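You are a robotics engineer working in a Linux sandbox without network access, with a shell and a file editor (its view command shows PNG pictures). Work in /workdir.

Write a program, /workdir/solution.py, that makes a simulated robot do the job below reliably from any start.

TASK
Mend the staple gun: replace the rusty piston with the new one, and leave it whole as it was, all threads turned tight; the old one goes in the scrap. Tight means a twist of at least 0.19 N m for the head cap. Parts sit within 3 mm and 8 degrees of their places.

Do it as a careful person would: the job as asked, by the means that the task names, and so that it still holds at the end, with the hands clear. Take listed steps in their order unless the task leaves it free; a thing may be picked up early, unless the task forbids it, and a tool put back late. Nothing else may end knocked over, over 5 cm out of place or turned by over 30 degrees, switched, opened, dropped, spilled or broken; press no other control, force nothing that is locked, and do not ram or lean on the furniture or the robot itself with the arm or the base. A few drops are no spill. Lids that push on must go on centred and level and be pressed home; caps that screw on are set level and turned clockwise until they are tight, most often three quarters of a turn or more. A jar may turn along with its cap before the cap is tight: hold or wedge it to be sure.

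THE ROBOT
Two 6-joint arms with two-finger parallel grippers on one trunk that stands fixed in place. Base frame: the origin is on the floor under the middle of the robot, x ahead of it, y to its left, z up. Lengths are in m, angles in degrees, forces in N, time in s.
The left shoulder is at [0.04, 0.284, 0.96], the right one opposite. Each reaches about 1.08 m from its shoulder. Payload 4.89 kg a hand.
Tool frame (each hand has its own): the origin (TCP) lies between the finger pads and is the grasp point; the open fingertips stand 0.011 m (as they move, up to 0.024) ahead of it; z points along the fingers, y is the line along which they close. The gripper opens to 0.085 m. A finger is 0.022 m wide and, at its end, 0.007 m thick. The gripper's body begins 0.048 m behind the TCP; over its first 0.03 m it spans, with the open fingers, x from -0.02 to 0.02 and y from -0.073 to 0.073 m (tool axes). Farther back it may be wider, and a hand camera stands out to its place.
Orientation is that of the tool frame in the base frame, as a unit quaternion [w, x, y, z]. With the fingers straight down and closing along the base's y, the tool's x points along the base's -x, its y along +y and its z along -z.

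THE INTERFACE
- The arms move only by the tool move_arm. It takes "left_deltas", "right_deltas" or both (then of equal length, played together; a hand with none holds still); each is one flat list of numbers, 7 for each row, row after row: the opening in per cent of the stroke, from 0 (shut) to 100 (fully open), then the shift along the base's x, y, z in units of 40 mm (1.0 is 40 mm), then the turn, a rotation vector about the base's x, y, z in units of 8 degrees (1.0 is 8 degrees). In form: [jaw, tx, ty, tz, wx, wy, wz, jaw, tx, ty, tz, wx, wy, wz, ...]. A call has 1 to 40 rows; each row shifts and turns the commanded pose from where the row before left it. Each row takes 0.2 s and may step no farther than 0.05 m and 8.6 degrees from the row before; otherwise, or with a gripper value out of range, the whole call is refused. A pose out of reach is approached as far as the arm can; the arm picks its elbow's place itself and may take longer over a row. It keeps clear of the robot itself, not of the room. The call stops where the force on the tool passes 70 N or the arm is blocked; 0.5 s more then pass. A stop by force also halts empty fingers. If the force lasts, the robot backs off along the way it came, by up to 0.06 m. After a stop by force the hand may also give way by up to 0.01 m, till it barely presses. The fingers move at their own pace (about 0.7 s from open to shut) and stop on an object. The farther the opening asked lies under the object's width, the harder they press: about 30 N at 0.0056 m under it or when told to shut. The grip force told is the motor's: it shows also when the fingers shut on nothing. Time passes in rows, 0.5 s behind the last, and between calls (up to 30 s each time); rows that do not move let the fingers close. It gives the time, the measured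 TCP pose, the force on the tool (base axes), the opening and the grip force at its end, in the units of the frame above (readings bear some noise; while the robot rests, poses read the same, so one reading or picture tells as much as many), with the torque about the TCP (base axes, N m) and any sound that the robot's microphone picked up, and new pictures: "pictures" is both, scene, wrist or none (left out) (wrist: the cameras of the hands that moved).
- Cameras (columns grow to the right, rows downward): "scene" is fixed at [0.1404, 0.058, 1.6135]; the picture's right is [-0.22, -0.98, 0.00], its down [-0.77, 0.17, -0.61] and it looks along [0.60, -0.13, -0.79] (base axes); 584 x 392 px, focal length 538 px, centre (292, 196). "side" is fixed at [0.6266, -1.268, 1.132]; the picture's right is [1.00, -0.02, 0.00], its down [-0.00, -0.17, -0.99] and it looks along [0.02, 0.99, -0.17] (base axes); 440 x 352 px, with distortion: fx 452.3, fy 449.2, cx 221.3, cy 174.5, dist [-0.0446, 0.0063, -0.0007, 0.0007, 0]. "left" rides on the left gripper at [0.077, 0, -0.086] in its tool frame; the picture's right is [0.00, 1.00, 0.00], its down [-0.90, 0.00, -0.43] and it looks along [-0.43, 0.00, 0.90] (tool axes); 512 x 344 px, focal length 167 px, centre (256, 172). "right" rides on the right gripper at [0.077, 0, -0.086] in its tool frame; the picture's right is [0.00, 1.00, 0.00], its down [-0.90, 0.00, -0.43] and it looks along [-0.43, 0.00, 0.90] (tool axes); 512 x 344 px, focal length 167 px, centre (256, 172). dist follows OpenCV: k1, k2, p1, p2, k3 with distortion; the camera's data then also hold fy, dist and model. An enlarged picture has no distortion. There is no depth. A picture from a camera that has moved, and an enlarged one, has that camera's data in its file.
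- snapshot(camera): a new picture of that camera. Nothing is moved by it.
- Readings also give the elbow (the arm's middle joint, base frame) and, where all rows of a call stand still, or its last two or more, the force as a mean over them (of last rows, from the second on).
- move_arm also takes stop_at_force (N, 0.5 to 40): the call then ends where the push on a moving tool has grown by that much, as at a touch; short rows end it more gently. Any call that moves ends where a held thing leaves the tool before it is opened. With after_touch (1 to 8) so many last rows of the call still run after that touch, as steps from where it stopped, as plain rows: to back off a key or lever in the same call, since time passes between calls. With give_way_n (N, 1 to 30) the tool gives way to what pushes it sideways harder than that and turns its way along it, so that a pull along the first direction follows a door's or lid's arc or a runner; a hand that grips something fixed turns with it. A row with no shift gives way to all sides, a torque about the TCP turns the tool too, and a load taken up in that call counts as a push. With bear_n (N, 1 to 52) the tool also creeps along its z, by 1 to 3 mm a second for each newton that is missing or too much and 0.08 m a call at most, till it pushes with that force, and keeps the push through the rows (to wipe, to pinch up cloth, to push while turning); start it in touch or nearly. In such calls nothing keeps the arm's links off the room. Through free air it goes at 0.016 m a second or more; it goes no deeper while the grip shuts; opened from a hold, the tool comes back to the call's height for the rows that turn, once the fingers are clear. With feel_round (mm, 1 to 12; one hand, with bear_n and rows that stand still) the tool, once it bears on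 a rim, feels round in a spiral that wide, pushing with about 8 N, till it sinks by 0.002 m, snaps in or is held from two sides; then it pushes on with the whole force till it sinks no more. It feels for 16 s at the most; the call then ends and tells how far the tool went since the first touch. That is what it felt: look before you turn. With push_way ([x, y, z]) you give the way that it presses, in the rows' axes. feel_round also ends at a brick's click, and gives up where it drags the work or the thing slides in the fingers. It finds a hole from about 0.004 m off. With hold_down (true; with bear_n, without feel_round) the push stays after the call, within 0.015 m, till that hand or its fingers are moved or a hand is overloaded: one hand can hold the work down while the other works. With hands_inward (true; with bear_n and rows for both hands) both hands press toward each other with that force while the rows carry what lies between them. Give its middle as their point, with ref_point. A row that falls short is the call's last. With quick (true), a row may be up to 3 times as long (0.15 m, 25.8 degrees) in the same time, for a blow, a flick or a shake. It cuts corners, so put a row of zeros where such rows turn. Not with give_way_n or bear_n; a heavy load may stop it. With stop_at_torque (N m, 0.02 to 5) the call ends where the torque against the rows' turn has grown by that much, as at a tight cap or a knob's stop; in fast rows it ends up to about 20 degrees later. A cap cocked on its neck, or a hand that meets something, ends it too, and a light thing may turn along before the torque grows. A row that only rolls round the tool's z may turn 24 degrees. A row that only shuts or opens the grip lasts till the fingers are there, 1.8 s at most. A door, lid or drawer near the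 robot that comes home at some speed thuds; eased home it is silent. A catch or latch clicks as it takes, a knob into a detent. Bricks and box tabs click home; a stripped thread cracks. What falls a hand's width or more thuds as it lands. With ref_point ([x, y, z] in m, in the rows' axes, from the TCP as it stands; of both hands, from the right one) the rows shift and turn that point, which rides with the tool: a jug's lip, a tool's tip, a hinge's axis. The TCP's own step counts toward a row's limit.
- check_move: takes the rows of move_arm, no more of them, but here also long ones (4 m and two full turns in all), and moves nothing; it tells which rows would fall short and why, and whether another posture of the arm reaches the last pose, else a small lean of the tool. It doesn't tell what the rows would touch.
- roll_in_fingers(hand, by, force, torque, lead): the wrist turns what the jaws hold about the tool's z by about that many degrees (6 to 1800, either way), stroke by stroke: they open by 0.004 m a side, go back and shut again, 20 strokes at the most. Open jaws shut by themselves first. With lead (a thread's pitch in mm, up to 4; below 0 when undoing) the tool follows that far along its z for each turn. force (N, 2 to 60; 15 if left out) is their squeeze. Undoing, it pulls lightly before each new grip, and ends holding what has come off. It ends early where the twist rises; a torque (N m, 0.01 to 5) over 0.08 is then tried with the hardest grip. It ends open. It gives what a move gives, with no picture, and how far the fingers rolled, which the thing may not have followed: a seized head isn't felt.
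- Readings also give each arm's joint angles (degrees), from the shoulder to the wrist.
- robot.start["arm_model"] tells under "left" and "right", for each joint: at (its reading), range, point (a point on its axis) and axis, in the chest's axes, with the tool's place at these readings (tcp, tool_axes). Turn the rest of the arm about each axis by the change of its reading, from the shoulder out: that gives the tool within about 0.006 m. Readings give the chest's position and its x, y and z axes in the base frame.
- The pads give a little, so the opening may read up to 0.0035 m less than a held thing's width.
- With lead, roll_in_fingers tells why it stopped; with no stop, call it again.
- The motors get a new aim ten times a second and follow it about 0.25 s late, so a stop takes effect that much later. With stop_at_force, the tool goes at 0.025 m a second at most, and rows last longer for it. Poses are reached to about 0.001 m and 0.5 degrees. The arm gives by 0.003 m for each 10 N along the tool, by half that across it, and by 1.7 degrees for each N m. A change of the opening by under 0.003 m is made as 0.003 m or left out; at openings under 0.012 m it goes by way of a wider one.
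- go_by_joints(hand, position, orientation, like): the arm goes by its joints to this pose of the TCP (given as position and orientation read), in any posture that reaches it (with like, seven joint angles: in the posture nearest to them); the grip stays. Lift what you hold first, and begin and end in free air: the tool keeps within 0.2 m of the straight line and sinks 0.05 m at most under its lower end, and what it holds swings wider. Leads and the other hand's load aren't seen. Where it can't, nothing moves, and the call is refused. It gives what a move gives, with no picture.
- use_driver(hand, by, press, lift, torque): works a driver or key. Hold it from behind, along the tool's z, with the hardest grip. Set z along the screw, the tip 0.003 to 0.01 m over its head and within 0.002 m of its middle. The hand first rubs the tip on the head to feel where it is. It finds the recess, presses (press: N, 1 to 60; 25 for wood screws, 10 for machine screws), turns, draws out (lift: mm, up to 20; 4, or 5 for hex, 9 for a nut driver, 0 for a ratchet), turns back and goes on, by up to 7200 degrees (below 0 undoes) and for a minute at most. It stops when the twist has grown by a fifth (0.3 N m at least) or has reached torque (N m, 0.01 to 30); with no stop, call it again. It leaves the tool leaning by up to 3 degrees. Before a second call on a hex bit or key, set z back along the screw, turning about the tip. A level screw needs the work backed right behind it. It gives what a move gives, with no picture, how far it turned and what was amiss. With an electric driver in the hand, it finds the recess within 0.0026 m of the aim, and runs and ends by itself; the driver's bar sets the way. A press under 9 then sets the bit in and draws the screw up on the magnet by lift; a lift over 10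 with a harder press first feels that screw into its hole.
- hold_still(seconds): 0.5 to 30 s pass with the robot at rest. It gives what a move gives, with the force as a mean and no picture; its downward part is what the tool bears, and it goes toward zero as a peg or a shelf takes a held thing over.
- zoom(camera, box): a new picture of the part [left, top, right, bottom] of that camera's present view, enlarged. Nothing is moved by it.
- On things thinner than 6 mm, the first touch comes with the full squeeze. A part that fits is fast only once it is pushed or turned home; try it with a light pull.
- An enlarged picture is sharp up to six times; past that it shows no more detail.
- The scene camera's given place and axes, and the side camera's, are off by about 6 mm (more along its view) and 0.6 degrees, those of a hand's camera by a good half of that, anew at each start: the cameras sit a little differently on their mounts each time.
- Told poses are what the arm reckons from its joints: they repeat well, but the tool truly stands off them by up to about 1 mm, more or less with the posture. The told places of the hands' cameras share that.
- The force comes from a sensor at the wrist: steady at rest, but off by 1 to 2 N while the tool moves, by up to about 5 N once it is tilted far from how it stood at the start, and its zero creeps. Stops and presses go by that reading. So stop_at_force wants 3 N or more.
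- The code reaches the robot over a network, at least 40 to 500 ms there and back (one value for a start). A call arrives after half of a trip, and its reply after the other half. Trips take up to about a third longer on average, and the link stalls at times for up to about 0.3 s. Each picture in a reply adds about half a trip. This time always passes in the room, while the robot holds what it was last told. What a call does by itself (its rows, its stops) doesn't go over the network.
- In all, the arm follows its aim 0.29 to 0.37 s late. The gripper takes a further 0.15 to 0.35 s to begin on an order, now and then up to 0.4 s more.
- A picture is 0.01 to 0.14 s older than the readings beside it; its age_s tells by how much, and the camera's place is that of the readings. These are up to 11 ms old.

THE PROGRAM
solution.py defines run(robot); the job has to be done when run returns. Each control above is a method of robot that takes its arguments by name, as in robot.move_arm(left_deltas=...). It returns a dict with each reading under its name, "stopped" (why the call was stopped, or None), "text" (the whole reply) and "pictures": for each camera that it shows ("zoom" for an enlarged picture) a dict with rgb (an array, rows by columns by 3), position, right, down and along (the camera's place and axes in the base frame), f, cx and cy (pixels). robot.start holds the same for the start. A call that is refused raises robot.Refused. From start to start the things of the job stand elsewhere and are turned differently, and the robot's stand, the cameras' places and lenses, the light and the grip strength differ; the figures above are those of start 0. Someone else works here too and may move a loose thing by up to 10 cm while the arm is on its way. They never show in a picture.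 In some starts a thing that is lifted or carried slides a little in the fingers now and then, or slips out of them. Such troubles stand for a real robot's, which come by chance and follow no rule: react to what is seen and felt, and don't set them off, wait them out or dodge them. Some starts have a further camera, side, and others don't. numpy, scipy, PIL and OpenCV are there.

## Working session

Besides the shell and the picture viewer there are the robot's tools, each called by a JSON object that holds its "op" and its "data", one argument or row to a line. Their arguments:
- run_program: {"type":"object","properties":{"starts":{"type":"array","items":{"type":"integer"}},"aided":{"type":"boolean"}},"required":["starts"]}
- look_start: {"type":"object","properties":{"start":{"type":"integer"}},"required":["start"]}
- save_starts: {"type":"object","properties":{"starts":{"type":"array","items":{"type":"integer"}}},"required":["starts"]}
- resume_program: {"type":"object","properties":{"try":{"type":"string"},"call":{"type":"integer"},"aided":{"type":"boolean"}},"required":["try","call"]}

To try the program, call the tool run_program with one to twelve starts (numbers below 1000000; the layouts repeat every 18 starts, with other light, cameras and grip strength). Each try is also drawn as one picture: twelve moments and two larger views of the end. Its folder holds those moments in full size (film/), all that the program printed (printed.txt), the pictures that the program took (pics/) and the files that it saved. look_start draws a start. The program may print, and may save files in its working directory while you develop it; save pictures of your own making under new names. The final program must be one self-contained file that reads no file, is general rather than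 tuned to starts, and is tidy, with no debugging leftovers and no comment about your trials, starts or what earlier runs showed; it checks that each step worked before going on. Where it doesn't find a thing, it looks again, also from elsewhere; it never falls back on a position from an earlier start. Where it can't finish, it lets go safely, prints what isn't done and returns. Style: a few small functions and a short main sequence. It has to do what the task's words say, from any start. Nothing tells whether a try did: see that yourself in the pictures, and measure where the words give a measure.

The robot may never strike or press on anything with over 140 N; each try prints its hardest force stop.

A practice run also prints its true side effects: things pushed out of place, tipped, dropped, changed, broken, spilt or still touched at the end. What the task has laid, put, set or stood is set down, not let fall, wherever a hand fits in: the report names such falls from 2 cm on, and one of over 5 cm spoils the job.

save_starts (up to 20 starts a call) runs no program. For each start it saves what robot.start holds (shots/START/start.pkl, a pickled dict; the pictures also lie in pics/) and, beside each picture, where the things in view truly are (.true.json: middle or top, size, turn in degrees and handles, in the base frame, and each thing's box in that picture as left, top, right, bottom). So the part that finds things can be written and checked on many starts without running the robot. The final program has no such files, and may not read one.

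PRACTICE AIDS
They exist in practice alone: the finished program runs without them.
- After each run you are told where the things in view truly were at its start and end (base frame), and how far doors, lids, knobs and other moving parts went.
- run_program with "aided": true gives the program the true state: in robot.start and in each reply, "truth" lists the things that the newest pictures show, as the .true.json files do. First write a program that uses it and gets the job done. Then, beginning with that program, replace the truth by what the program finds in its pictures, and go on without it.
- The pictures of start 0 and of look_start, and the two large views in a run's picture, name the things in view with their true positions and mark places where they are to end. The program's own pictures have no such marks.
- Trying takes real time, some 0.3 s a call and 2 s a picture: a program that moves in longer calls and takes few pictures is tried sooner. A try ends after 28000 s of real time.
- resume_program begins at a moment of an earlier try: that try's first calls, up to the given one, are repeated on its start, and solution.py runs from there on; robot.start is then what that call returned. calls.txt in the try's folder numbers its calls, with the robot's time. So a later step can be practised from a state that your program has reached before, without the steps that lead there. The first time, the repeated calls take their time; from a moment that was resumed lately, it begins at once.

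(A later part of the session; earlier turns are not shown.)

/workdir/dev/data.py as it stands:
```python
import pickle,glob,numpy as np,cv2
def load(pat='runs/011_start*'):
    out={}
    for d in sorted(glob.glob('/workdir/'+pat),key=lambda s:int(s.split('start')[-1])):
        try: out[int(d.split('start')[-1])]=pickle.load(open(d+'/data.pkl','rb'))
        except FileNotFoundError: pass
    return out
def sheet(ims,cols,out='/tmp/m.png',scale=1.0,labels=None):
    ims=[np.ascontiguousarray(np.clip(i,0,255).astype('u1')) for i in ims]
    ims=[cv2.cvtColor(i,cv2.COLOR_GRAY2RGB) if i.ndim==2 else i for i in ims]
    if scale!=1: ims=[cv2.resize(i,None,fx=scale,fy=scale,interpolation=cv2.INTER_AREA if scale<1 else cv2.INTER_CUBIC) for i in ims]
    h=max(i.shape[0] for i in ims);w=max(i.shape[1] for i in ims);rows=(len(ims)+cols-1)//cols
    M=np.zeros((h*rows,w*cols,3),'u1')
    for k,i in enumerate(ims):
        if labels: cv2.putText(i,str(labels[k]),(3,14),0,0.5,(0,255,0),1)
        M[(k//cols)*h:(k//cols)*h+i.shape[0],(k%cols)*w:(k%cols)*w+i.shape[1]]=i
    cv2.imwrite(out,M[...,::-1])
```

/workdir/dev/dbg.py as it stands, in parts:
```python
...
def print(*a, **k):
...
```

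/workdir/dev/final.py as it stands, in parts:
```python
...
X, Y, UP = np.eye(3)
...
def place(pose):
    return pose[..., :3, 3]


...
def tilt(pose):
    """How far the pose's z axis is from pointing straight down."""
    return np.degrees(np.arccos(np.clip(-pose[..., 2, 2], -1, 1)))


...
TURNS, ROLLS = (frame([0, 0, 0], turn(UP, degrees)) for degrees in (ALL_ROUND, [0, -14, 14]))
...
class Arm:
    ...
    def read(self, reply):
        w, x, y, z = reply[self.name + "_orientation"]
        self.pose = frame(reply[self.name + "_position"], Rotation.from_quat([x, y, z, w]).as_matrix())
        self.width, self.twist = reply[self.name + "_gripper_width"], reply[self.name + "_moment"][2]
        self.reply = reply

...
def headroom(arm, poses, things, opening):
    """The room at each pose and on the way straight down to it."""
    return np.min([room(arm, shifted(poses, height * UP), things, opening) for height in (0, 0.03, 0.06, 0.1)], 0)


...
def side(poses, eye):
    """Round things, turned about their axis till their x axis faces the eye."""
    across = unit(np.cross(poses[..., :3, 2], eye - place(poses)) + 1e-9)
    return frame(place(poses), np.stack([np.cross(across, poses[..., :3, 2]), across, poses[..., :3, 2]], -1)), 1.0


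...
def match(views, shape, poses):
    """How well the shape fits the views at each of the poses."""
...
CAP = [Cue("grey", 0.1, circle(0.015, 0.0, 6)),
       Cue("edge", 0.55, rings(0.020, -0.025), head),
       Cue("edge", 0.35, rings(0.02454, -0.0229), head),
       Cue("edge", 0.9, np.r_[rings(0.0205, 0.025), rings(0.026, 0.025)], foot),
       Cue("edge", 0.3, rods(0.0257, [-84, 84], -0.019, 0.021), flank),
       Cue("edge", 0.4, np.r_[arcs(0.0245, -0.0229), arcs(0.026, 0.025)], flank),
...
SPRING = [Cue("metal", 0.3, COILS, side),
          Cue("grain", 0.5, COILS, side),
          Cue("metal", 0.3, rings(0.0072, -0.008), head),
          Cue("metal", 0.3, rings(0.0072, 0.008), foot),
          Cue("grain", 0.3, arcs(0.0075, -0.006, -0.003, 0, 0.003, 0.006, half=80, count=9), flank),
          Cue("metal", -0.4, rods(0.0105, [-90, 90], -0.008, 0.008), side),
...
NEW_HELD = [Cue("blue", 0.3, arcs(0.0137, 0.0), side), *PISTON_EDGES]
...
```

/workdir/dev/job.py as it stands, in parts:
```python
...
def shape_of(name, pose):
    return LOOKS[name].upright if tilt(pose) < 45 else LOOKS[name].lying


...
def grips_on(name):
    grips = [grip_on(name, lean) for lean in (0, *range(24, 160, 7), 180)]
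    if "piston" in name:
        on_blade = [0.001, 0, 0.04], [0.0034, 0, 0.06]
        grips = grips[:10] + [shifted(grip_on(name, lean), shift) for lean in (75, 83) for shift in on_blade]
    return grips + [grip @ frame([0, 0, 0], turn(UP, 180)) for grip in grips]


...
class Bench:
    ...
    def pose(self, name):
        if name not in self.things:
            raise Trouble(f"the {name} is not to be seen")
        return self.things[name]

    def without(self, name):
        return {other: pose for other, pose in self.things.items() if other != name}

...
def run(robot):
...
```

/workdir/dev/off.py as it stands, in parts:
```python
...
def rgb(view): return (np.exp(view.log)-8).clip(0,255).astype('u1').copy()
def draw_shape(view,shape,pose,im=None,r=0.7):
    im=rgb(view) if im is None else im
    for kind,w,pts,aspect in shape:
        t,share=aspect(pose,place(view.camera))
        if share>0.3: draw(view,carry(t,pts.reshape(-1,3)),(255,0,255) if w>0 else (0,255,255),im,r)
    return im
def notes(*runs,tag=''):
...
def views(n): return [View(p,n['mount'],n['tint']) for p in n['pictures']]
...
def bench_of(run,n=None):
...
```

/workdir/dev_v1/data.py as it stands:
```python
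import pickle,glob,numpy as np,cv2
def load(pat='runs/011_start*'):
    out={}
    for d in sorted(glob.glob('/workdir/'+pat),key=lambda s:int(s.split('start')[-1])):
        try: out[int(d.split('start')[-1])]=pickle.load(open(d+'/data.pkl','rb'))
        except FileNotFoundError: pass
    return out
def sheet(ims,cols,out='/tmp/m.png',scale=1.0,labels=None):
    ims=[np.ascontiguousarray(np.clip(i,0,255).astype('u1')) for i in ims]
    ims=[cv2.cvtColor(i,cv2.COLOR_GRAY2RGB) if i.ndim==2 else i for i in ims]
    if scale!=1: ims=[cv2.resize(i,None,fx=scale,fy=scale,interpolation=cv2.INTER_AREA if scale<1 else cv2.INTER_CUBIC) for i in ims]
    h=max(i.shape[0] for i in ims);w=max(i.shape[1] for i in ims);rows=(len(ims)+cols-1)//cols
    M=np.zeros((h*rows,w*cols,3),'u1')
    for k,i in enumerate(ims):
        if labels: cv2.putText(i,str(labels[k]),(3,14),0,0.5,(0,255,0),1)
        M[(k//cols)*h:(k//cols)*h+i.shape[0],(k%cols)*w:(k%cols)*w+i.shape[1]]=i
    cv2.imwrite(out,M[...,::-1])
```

```bash
cd /workdir && python3 - <<'E'
exec(open('/workdir/dev/off.py').read())
N=[n for n in notes('034_start204') if n['tag'].startswith(('check_grip new','confirm new','find_near new piston True'))]
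ims=[];L=[]
for n in N[:9]:
    v=views(n)[0]; shape=NEW_HELD if n['tag'].startswith('check') else shape_of('new piston',n['pose'])
    ims.append(draw_shape(v,shape,n['pose'],r=0.6));L.append(f"{n['n']} {n['tag']}")
    t=n['truth'].get('new piston');print(n['n'],n['tag'],n['pose'][:3,2],n['pose'][:3,0],n['tool'][:3,1],t['yaw'],t['tilt'])
sheet(ims,3,scale=0.85,labels=L)
E
grep -E "^  (4[0-4]|7[2-9]|8[0-3]) " runs/034_start204/log.txt | cut -c1-150
```

```text
37 find_near new piston True [-0.8414 -0.5264 -0.1219] [-0.1033 -0.0646  0.9925] [-0.8669  0.4985 -0.0003] 122.0 83
40 confirm new piston [-0.8546 -0.5047 -0.1219] [ 0.0212 -0.2684  0.9631] [-0.5361  0.8096  0.2391] 122.0 83
68 find_near new piston True [-0.4883 -0.8641 -0.1219] [-0.06   -0.1061  0.9925] [ 0.4986  0.8668 -0.0014] 160.0 82
71 confirm new piston [-0.5722 -0.811  -0.1219] [-0.0703 -0.0996  0.9925] [-0.8729  0.4879  0.0045] 160.0 82
76 check_grip new piston [ 0.0676 -0.0531 -0.9963] [-0.688   0.7207 -0.0851] [ 0.7227  0.6911 -0.006 ] 100.0 2
95 check_grip new piston [-0.0272  0.0227 -0.9994] [-0.6889  0.724   0.0352] [ 0.7232  0.6903 -0.0222] 100.0 6
114 check_grip new piston [-0.0332  0.03   -0.999 ] [-0.689   0.7234  0.0446] [ 0.7233  0.6903 -0.0187] 100.0 6
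133 check_grip new piston [-0.0096  0.0343 -0.9994] [-0.6877  0.7253  0.0315] [ 0.7257  0.6877 -0.0192] 100.0 5
166 check_grip new piston [ 0.003  -0.0111 -0.9999] [-0.8525  0.5227 -0.0083] [ 0.5232  0.8516 -0.0314] 115.0 3
  41 t60 l n1 j35 [0.7146 0.2602 0.8016] F [-0.5  1.6  0.2] Mz 0.09 w 0.03 g 0.0
  42 t62 l n8 j35 _force=6 [0.7145 0.2595 0.7716] F [-0.3  1.3  0.4] Mz 0.06 w 0.03 g 0.1
  43 t64 l n2 j0 [0.7145 0.2594 0.7715] F [-0.4  1.4  0.4] Mz 0.06 w 0.0137 g 27.1
  44 t68 l n29 j0 [0.5855 0.1994 0.9544] F [ 0.3  2.5 -1.7] Mz 0.16 w 0.0 g 20.8 heard: thud stopped in row 17 (left hand): the held thing left the to
  72 t113 l n1 j35 [0.5262 0.3012 0.8003] F [0.5 0.6 1.7] Mz 0.0 w 0.03 g 0.1
  73 t116 l n8 j35 _force=6 [0.5261 0.3014 0.77  ] F [0.3 0.7 2. ] Mz 0.01 w 0.03 g 0.1
  74 t118 l n2 j0 [0.5261 0.3014 0.7701] F [0.4 0.7 2.2] Mz 0.02 w 0.0141 g 26.7
  75 t123 l n21 j0 [0.4662 0.1703 0.9527] F [ 1.3 -3.5  1. ] Mz 0.16 w 0.0137 g 26.5
  78 t126 l n1 j0 [0.4651 0.1709 0.9502] F [ 0.8 -3.   0.9] Mz 0.14 w 0.0137 g 26.4
  79 t127 l n1 j0 [0.4652 0.1713 0.9451] F [ 0.9 -2.7  1.1] Mz 0.12 w 0.0137 g 26.7
  80 t130 l n40 j0 _force=4.0 [0.4657 0.1712 0.9303] F [ 0.9 -3.2  1.6] Mz 0.17 w 0.0137 g 27.0 stopped in row 10 (left hand): touch
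  81 t131 l n1 j0 [0.4665 0.1717 0.9335] F [ 1.1 -3.   0.6] Mz 0.11 w 0.0137 g 26.4
  82 t132 l n40 j0 _force=4.0 [0.4668 0.1716 0.9304] F [ 1.5 -3.2  1.6] Mz 0.12 w 0.0137 g 26.5 stopped in row 4 (left hand): touch
  83 t133 l n1 j0 [0.4664 0.1726 0.9335] F [ 1.1 -3.2  0.9] Mz 0.12 w 0.0137 g 26.3
```

View /tmp/m.png

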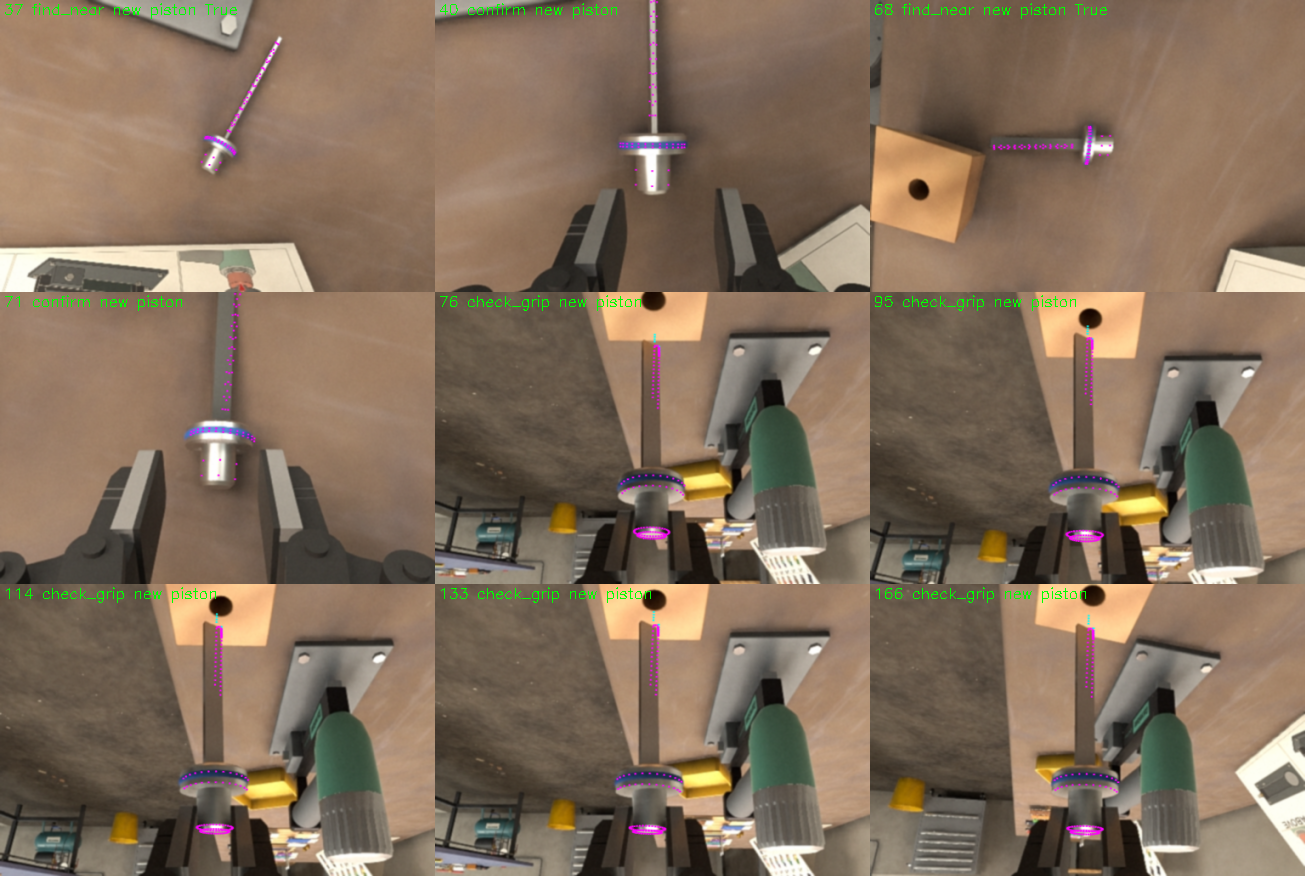

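```bash
cd /workdir && grep -E "^#.*(!!!|INJ|plan|find_near new|check_grip new)" runs/034_start1001/log.txt | cut -c1-130 | head -44; echo; grep -E "^#.*(!!!|INJ|find_near cap)|truth head cap" runs/034_start1002/log.txt | cut -c1-130 | sed -n '5,22p'
```

```text
#37 find_near new piston True [ 0.6016 -0.129   0.7534] tilt 83.0 scores [0.94 0.94 0.94]
#37 plan new piston right holder [ 0.4674 -0.2211  0.8215] tilt 0 lean 38 merit 0.030 ways 40 cpu 0
#43 INJECTED new piston
#44 !!! Trouble: the new piston slipped out of the fingers
#64 find_near new piston False [ 0.4676 -0.2213  0.8215] tilt 0.0 scores [0.06]
#68 find_near new piston True [ 0.5287 -0.1661  0.7534] tilt 83.0 scores [0.91 0.91 0.92]
#68 plan new piston right table [ 0.7024 -0.1742  0.7534] tilt 83 lean 75 merit 0.095 ways 16 cpu 2
#78 plan new piston right holder [ 0.4676 -0.2213  0.8215] tilt 0 lean 38 merit 0.031 ways 47 cpu 0
#85 check_grip new piston [ 0.4669 -0.2211  0.9173] tilt 1.0 scores [1.25 1.35]
#115 plan cap right table [ 0.6879 -0.3793  0.7645] tilt 0 lean 0 merit 0.066 ways 1 cpu 0
#116 !!! Trouble: the cap slipped out of the fingers
#207 find_near new piston True [ 0.4656 -0.2211  0.8206] tilt 0.0 scores [0.89]
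#245 check_grip new piston [ 0.5581 -0.3056  0.982 ] tilt 12.5 scores [1.24 1.29 0.2 ]
#263 check_grip new piston [ 0.558  -0.312   0.9836] tilt 18.1 scores [0.88 0.88 0.  ]
#281 check_grip new piston [ 0.5563 -0.3138  0.9761] tilt 18.5 scores [1.08 1.33]
#281 !!! Trouble: the blade stands askew in the fingers
#393 !!! Trouble: there is no room to move the new piston
#404 !!! Trouble: the new piston slipped out of the fingers
#467 find_near new piston True [ 0.5558 -0.3128  0.8775] tilt 0.0 scores [0.51]
#505 plan cap right table [ 0.6279 -0.1793  0.7645] tilt 0 lean 0 merit 0.069 ways 1 cpu 0
#509 !!! Trouble: there is no room to move the new piston
#587 !!! Trouble: there is no room to move the new piston
#663 !!! Trouble: there is no room to move the new piston
#739 !!! Trouble: there is no room to move the new piston
#740 !!! Not done: the rusty piston is not in the scrap; the cap is not in the gun; the cap is not screwed tight

     truth head cap [0.684, -0.037, 0.911] 143.0 0 [-0.6  0.7 12.1]
     truth head cap [0.684, -0.036, 0.912] 83.0 0 [-0.5  0.1 11.2]
     truth head cap [0.684, -0.037, 0.917] 83.0 0 [ 0.   0.8 11.2]
#84 INJECTED cap
     truth head cap [0.518, -0.033, 0.766] 91.0 90 
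#85 !!! Trouble: the cap slipped out of the fingers
#100 find_near cap False [ 0.6841 -0.0365  0.9086] tilt 0.0 scores [0.32]
#104 find_near cap False [ 0.5141 -0.033   0.7666] tilt 0.0 scores [0.33 0.32 0.64 0.34 0.33 0.27]
#108 find_near cap False [ 0.7249 -0.0417  0.7666] tilt 0.0 scores [0.45 0.33 0.4  0.23 0.42 0.31]
#112 find_near cap False [ 0.703  -0.0239  0.7666] tilt 0.0 scores [0.34 0.22 0.53 0.3  0.33 0.21]
#137 find_near cap False [0.2906 0.0585 0.7666] tilt 0.0 scores [0.21 0.14 0.37 0.2  0.19 0.12]
#141 find_near cap False [0.3022 0.0716 0.7666] tilt 0.0 scores [0.19 0.12 0.32 0.2  0.17 0.13]
#145 find_near cap False [0.2694 0.0766 0.7666] tilt 0.0 scores [0.19 0.12 0.3  0.2  0.17 0.12]
#149 find_near cap False [0.2566 0.0857 0.7666] tilt 0.0 scores [0.18 0.14 0.27 0.16 0.17 0.12]
#153 find_near cap False [0.2647 0.1021 0.7666] tilt 0.0 scores [0.21 0.15 0.26 0.17 0.19 0.13]
#214 !!! Trouble: the cap is not to be seen
#230 find_near cap False [ 0.6841 -0.0365  0.9086] tilt 0.0 scores [0.32]
#234 find_near cap False [ 0.5152 -0.0309  0.7666] tilt 0.0 scores [0.34 0.31 0.67 0.35 0.31 0.26]
```

```bash
cd /workdir && python3 - <<'E'
exec(open('/workdir/dev/off.py').read())
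ims=[];L=[]
def add(run,tag,sel,shape=None,k=0):
    for n in [n for n in notes(run,tag=tag) if n['pictures']][sel]:
        v=views(n)[k]; ims.append(draw_shape(v,shape,n['fits'][-1][0],r=0.6) if shape else rgb(v)); L.append(f"{run[9:]} {n['n']} {n['tag']}")
add('034_start1002','overview',slice(1,2),k=3)
add('034_start1002','find_near cap False',slice(1,3))
add('034_start1010','check_grip spring',slice(0,2),SPRING)
add('034_start1010','find_near spring True',slice(0,1))
add('034_start1012','overview',slice(1,2),k=3)
add('034_start1001','overview',slice(4,5),k=3)
add('034_start1001','overview',slice(-1,None),k=3)
sheet(ims,3,scale=0.85,labels=L)
E
```

```text
(no output)
```

View /tmp/m.png

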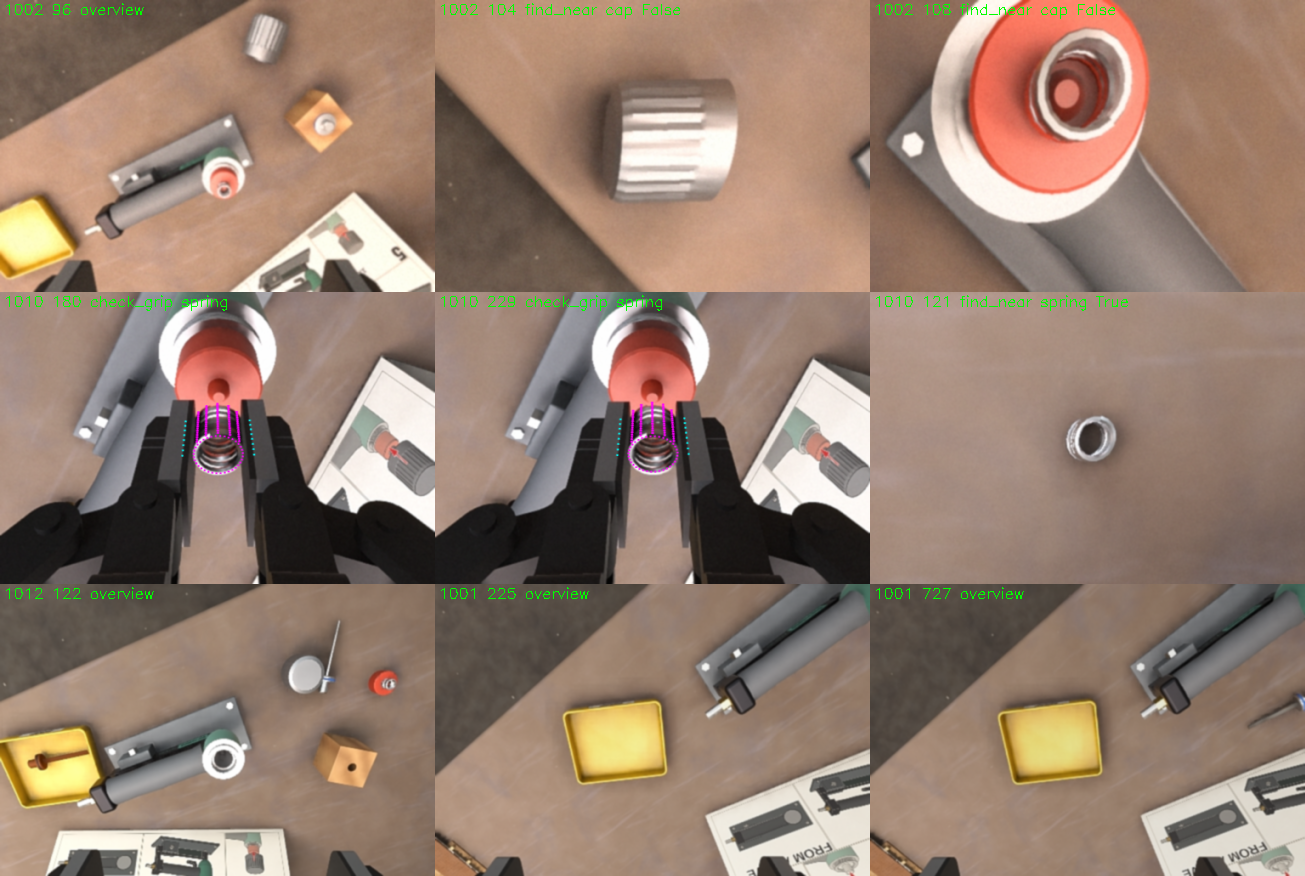

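```bash
cd /workdir && awk '/#115 plan/,/#263 check/' runs/034_start1001/log.txt | grep -E "^#|truth (head|rusty|valve)|^  11[0-9]" | cut -c1-150 | head -50; python3 - <<'E'
exec(open('/workdir/dev/off.py').read())
ims=[];L=[]
for n in notes('034_start1001'):
    if n['pictures'] and 120<n['n']<140 or n['n'] in (245,):
        v=views(n)[min(3,len(n['pictures'])-1)]; ims.append(rgb(v)); L.append(f"{n['n']} {n['tag']}")
ims=ims[:4]
n=notes('034_start1002',tag='find_near cap False')[1]
for v in views(n): ims.append(draw_shape(v,CAP,n['fits'][2][0]));L.append('')
sheet(ims,3,scale=0.8,labels=L)
E
```

```text
#115 plan cap right table [ 0.6879 -0.3793  0.7645] tilt 0 lean 0 merit 0.066 ways 1 cpu 0
  116 t228 r n12 j40 [ 0.559  -0.3106  1.0422] F [-0.2  0.  -1.1] Mz 0.0 w 0.0338 g 0.1 stopped in row 5 (right hand): the held thing left the tool; t
     truth head cap [0.558, -0.305, 0.913] 52.0 7 
#116 !!! Trouble: the cap slipped out of the fingers
  117 t230 r n2 j54 [ 0.5595 -0.3107  1.0421] F [-0.4  0.  -1.1] Mz -0.02 w 0.046 g 0.1
  118 t232 r n2 j100 [ 0.5595 -0.3107  1.0421] F [-0.3 -0.5 -1.2] Mz -0.01 w 0.0851 g 0.0
  119 t237 r n24 j100 [ 0.5347 -0.4559  1.1699] F [-0.3  0.2 -0.8] Mz -0.02 w 0.0851 g 0.1
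#127 overview   scores []
#131 find_near cap False [ 0.5579 -0.3093  0.9065] tilt 0.0 scores [0.37]
#135 find_near cap False [ 0.5961 -0.2838  0.7645] tilt 0.0 scores [0.22 0.14 0.34 0.21 0.25 0.14]
#139 find_near cap False [ 0.6011 -0.2628  0.7645] tilt 0.0 scores [0.21 0.18 0.27 0.26 0.2  0.16]
#143 find_near cap False [ 0.6147 -0.3174  0.7645] tilt 0.0 scores [0.17 0.15 0.33 0.14 0.14 0.13]
#147 find_near cap False [ 0.5968 -0.2246  0.7645] tilt 0.0 scores [0.15 0.05 0.32 0.13 0.14 0.04]
#151 find_near cap False [ 0.6392 -0.2826  0.7645] tilt 0.0 scores [0.13 0.05 0.24 0.15 0.12 0.06]
#155 find_near valve False [ 0.5579 -0.3093  0.8995] tilt 0.0 scores [0.14]
#159 find_near valve False [ 1.0813 -0.5129  0.7495] tilt 0.0 scores [0.32 0.2  0.32 0.16 0.42 0.24]
#163 find_near valve False [ 0.6126 -0.1287  0.7495] tilt 0.0 scores [0.08 0.05 0.06 0.03 0.11 0.06]
#167 find_near valve False [ 0.6467 -0.3275  0.7495] tilt 0.0 scores [0.09 0.07 0.1  0.04 0.12 0.08]
#171 find_near valve False [ 1.0191 -0.8183  0.7495] tilt 0.0 scores [0.08 0.06 0.16 0.14 0.11 0.07]
#175 find_near spring False [ 0.5921 -0.3683  0.7475] tilt 0.0 scores [ 0.38  0.33  0.3  -0.08]
#179 find_near spring True [ 0.5935 -0.2821  0.7555] tilt 0.0 scores [0.63 0.65 0.56 0.36]
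#183 find_near rusty piston False [ 0.5579 -0.3093  0.8835] tilt 0.0 scores [-0.25]
#187 find_near rusty piston False [ 0.5864 -0.3616  0.7534] tilt 83.0 scores [0.08 0.08 0.08]
#191 find_near rusty piston False [ 0.6088 -0.1274  0.7534] tilt 83.0 scores [0.06 0.05 0.05]
#195 find_near rusty piston False [ 0.6424 -0.3266  0.7534] tilt 83.0 scores [0.1  0.05 0.07]
#199 find_near rusty piston False [ 0.4836 -0.1875  0.7534] tilt 83.0 scores [0.17 0.09 0.09]
#203 find_near rusty piston False [ 0.577  -0.3226  0.7534] tilt 83.0 scores [0.16 0.16 0.16]
#207 find_near new piston True [ 0.4656 -0.2211  0.8206] tilt 0.0 scores [0.89]
#216 overview   scores []
#225 overview   scores []
#229 find_near rusty piston False [ 0.005  -0.791   0.7534] tilt 83.0 scores [0.07 0.04 0.06]
#233 find_near rusty piston False [ 0.0292 -0.7862  0.7534] tilt 83.0 scores [0.11 0.07 0.1 ]
#237 find_near rusty piston False [ 0.0998 -0.6903  0.7534] tilt 83.0 scores [0.08 0.05 0.07]
#240 confirm new piston [ 0.4654 -0.2218  0.8206] tilt 0.0 scores [0.85]
     truth head cap [0.56, -0.318, 0.915] 11.0 14 
#245 check_grip new piston [ 0.5581 -0.3056  0.982 ] tilt 12.5 scores [1.24 1.29 0.2 ]
     truth head cap [0.557, -0.302, 0.914] 173.0 19 
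     truth head cap [0.557, -0.301, 0.914] 171.0 19 [ 4.9  3.3 81.6]
     truth head cap [0.557, -0.302, 0.914] 168.0 19 [ 6.8  1.4 83. ]
     truth head cap [0.557, -0.301, 0.914] 168.0 20 [ 2.6  2.6 76.2]
     truth head cap [0.557, -0.302, 0.915] 162.0 17 [ 7.   3.4 83.5]
     truth head cap [0.557, -0.303, 0.914] 153.0 10 
#263 check_grip new piston [ 0.558  -0.312   0.9836] tilt 18.1 scores [0.88 0.88 0.  ]
```

View /tmp/m.png

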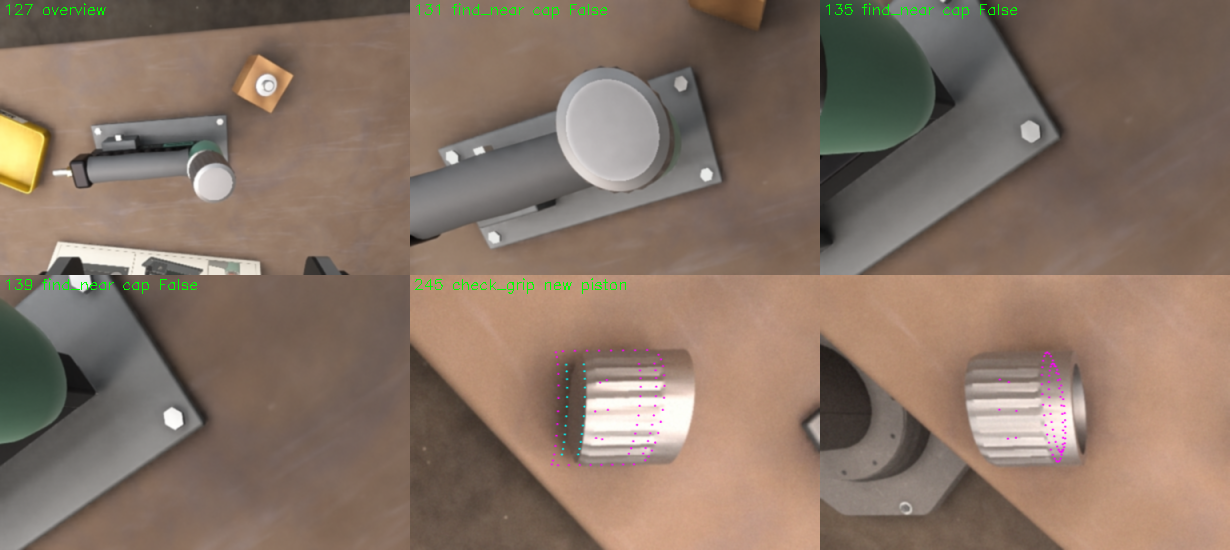

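```bash
cd /workdir && cat > /tmp/t.py <<'E'
exec(open('/workdir/dev/off.py').read())
for run,n in (('034_start1001',739),('034_start1012',146)):
    b=bench_of(run,n); b.things.update([x for x in notes(run,tag='trouble') if x['n']<=n][-1]['things'])
    print({k:(place(v).round(3).tolist(),round(float(np.degrees(np.arctan2(v[1,0],v[0,0]))))) for k,v in b.things.items()})
    name='new piston'; pose=b.things[name]; print(pose[:3,2])
    poses=side(pose, place(pose) + UP)[0] @ ROLLS
    for g in grips_on(name):
        T=poses@g
        if tilt(T).min()<66:
            rs={k:headroom(b.arm,T,{k:v},0.03).round(3) for k,v in b.without(name).items()}
            print('lean %.0f'%(180-tilt(g)),'flip' if g[1,1]<0 else '',{k:v.tolist() for k,v in rs.items() if v.min()<0.004 and k in('gun','leaflet','cap','stand','valve')})
n=notes('034_start1010',tag='check_grip spring')[0]
print([round(float(match(views(n),[c],n['fits'][-1][0][None])[0]),2) for c in SPRING])
E
python3 /tmp/t.py | cut -c1-330
```

```text
{'stand': ([0.0, -0.0, 0.96], 0), 'gun': ([0.558, -0.309, 0.739], -89), 'leaflet': ([0.848, -0.432, 0.739], -101), 'tray': ([0.537, -0.657, 0.739], 58), 'holder': ([0.467, -0.221, 0.739], -30), 'new piston': ([0.556, -0.313, 0.878], 1), 'cap': ([0.628, -0.179, 0.764], 0), 'valve': ([0.558, -0.31, 0.899], 1), 'spring': ([0.594, -
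[ 0. -0. -1.]
lean 0  {'gun': [0.0, 0.0, 0.0], 'valve': [0.0, 0.0, 0.0]}
lean 24  {'gun': [0.0, 0.0, 0.0], 'valve': [0.0, 0.0, 0.0]}
lean 31  {'gun': [0.0, 0.0, 0.0], 'valve': [0.0, 0.0, 0.0]}
lean 38  {'gun': [0.0, 0.0, 0.0], 'valve': [0.0, 0.0, 0.0]}
lean 45  {'gun': [0.0, 0.0, 0.0], 'valve': [0.0, 0.0, 0.0]}
lean 52  {'gun': [0.0, 0.0, 0.0], 'valve': [0.0, 0.0, 0.0]}
lean 59  {'gun': [0.0, 0.0, 0.0], 'valve': [0.0, 0.0, 0.0]}
lean 66  {'gun': [0.0, 0.0, 0.0], 'valve': [0.0, 0.0, 0.0]}
lean 73  {'stand': [0.014, 0.043, -0.001], 'gun': [0.0, 0.0, -0.001], 'leaflet': [0.014, 0.043, -0.001], 'cap': [0.014, 0.043, -0.001], 'valve': [0.0, 0.0, -0.001]}
lean 0 flip {'gun': [0.0, 0.0, 0.0], 'valve': [0.0, 0.0, 0.0]}
lean 24 flip {'gun': [0.0, 0.0, 0.0], 'valve': [0.0, 0.0, 0.0]}
lean 31 flip {'gun': [0.0, 0.0, 0.0], 'valve': [0.0, 0.0, 0.0]}
lean 38 flip {'gun': [0.0, 0.0, 0.0], 'valve': [0.0, 0.0, 0.0]}
lean 45 flip {'gun': [0.0, 0.0, 0.0], 'valve': [0.0, 0.0, 0.0]}
lean 52 flip {'gun': [0.0, 0.0, 0.0], 'valve': [0.0, 0.0, 0.0]}
lean 59 flip {'gun': [0.0, 0.0, 0.0], 'valve': [0.0, 0.0, 0.0]}
lean 66 flip {'gun': [0.0, 0.0, 0.0], 'valve': [0.0, 0.0, 0.0]}
lean 73 flip {'stand': [0.014, 0.043, -0.001], 'gun': [0.0, 0.0, -0.001], 'leaflet': [0.014, 0.043, -0.001], 'cap': [0.014, 0.043, -0.001], 'valve': [0.0, 0.0, -0.001]}
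{'stand': ([0.0, 0.0, 0.96], 0), 'gun': ([0.649, -0.0, 0.741], -47), 'leaflet': ([0.917, 0.018, 0.741], -65), 'tray': ([0.811, -0.228, 0.741], 124), 'holder': ([0.602, 0.189, 0.741], 14), 'rusty piston': ([0.812, -0.251, 0.759], 127), 'cap': ([0.519, 0.069, 0.766], 0), 'valve': ([0.479, 0.191, 0.751], 0), 'spring': ([0.479, 0.19
[-0.9463 -0.2996 -0.1219]
lean 24  {'stand': [-0.046, -0.036, -0.059], 'gun': [-0.046, -0.036, -0.059], 'leaflet': [-0.046, -0.036, -0.059], 'cap': [-0.046, -0.036, -0.059], 'valve': [-0.046, -0.036, -0.059]}
lean 31  {'stand': [-0.023, -0.01, -0.04], 'gun': [-0.023, -0.01, -0.04], 'leaflet': [-0.023, -0.01, -0.04], 'cap': [-0.023, -0.01, -0.04], 'valve': [-0.023, -0.01, -0.04]}
lean 38  {'stand': [0.002, -0.0, -0.018], 'gun': [0.002, -0.0, -0.018], 'leaflet': [0.002, -0.0, -0.018], 'cap': [0.0, -0.0, -0.018], 'valve': [0.002, -0.0, -0.018]}
lean 45  {'cap': [0.0, 0.0, 0.0]}
lean 52  {'cap': [0.0, 0.0, 0.0]}
lean 59  {'cap': [0.0, 0.0, 0.0]}
lean 66  {'cap': [0.0, 0.0, 0.0]}
lean 73  {'cap': [0.0, 0.0, 0.0]}
lean 80  {'cap': [0.0, 0.0, 0.0]}
lean 75  {'stand': [0.076, -0.001, -0.001], 'gun': [0.076, -0.001, -0.001], 'leaflet': [0.076, -0.001, -0.001], 'cap': [0.0, -0.001, -0.001], 'valve': [0.025, -0.001, -0.001]}
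lean 75  {'stand': [0.076, -0.001, -0.001], 'gun': [0.076, -0.001, -0.001], 'leaflet': [0.076, -0.001, -0.001], 'cap': [0.0, -0.001, -0.001], 'valve': [0.031, -0.001, -0.001]}
lean 83  {'cap': [0.0, 0.0, 0.0]}
lean 83  {'cap': [0.0, 0.0, 0.003]}
lean 24 flip {'stand': [-0.046, -0.036, -0.059], 'gun': [-0.046, -0.036, -0.059], 'leaflet': [-0.046, -0.036, -0.059], 'cap': [-0.046, -0.036, -0.059], 'valve': [-0.046, -0.036, -0.059]}
lean 31 flip {'stand': [-0.023, -0.023, -0.04], 'gun': [-0.023, -0.023, -0.04], 'leaflet': [-0.023, -0.023, -0.04], 'cap': [-0.023, -0.023, -0.04], 'valve': [-0.023, -0.023, -0.04]}
lean 38 flip {'stand': [0.002, -0.034, -0.018], 'gun': [0.002, -0.034, -0.018], 'leaflet': [0.002, -0.034, -0.018], 'cap': [0.0, -0.034, -0.018], 'valve': [0.002, -0.034, -0.018]}
lean 45 flip {'stand': [0.026, -0.035, 0.005], 'gun': [0.026, -0.035, 0.005], 'leaflet': [0.026, -0.035, 0.005], 'cap': [0.0, -0.035, 0.0], 'valve': [0.026, -0.035, 0.005]}
lean 52 flip {'stand': [0.034, -0.023, 0.029], 'gun': [0.034, -0.023, 0.029], 'leaflet': [0.034, -0.023, 0.029], 'cap': [0.0, -0.023, 0.0], 'valve': [0.034, -0.023, 0.029]}
lean 59 flip {'stand': [0.041, -0.011, 0.055], 'gun': [0.041, -0.011, 0.055], 'leaflet': [0.041, -0.011, 0.055], 'cap': [0.0, -0.011, 0.0], 'valve': [0.035, -0.011, 0.026]}
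lean 66 flip {'stand': [0.048, 0.001, 0.075], 'gun': [0.048, 0.001, 0.072], 'leaflet': [0.048, 0.001, 0.075], 'cap': [0.0, 0.0, 0.0], 'valve': [0.032, 0.001, 0.022]}
lean 73 flip {'cap': [0.0, 0.0, 0.0]}
lean 80 flip {'cap': [0.0, 0.0, 0.0]}
lean 75 flip {'stand': [0.061, -0.001, -0.001], 'gun': [0.061, -0.001, -0.001], 'leaflet': [0.061, -0.001, -0.001], 'cap': [0.0, -0.001, -0.001], 'valve': [0.025, -0.001, -0.001]}
lean 75 flip {'stand': [0.064, -0.001, -0.001], 'gun': [0.064, -0.001, -0.001], 'leaflet': [0.064, -0.001, -0.001], 'cap': [0.0, -0.001, -0.001], 'valve': [0.031, -0.001, -0.001]}
lean 83 flip {'cap': [0.0, 0.0, 0.0]}
lean 83 flip {'cap': [0.0, 0.0, 0.003]}Traceback (most recent call last):
  File "/tmp/t.py", line 13, in <module>
    print([round(float(match(views(n),[c],n['fits'][-1][0][None])[0]),2) for c in SPRING])
                       ~~~~~~~~~~~~~~~~~~~~~~~~~~~~~~~~~~~~~~~~~~^^^
TypeError: 'float' object is not subscriptable
```

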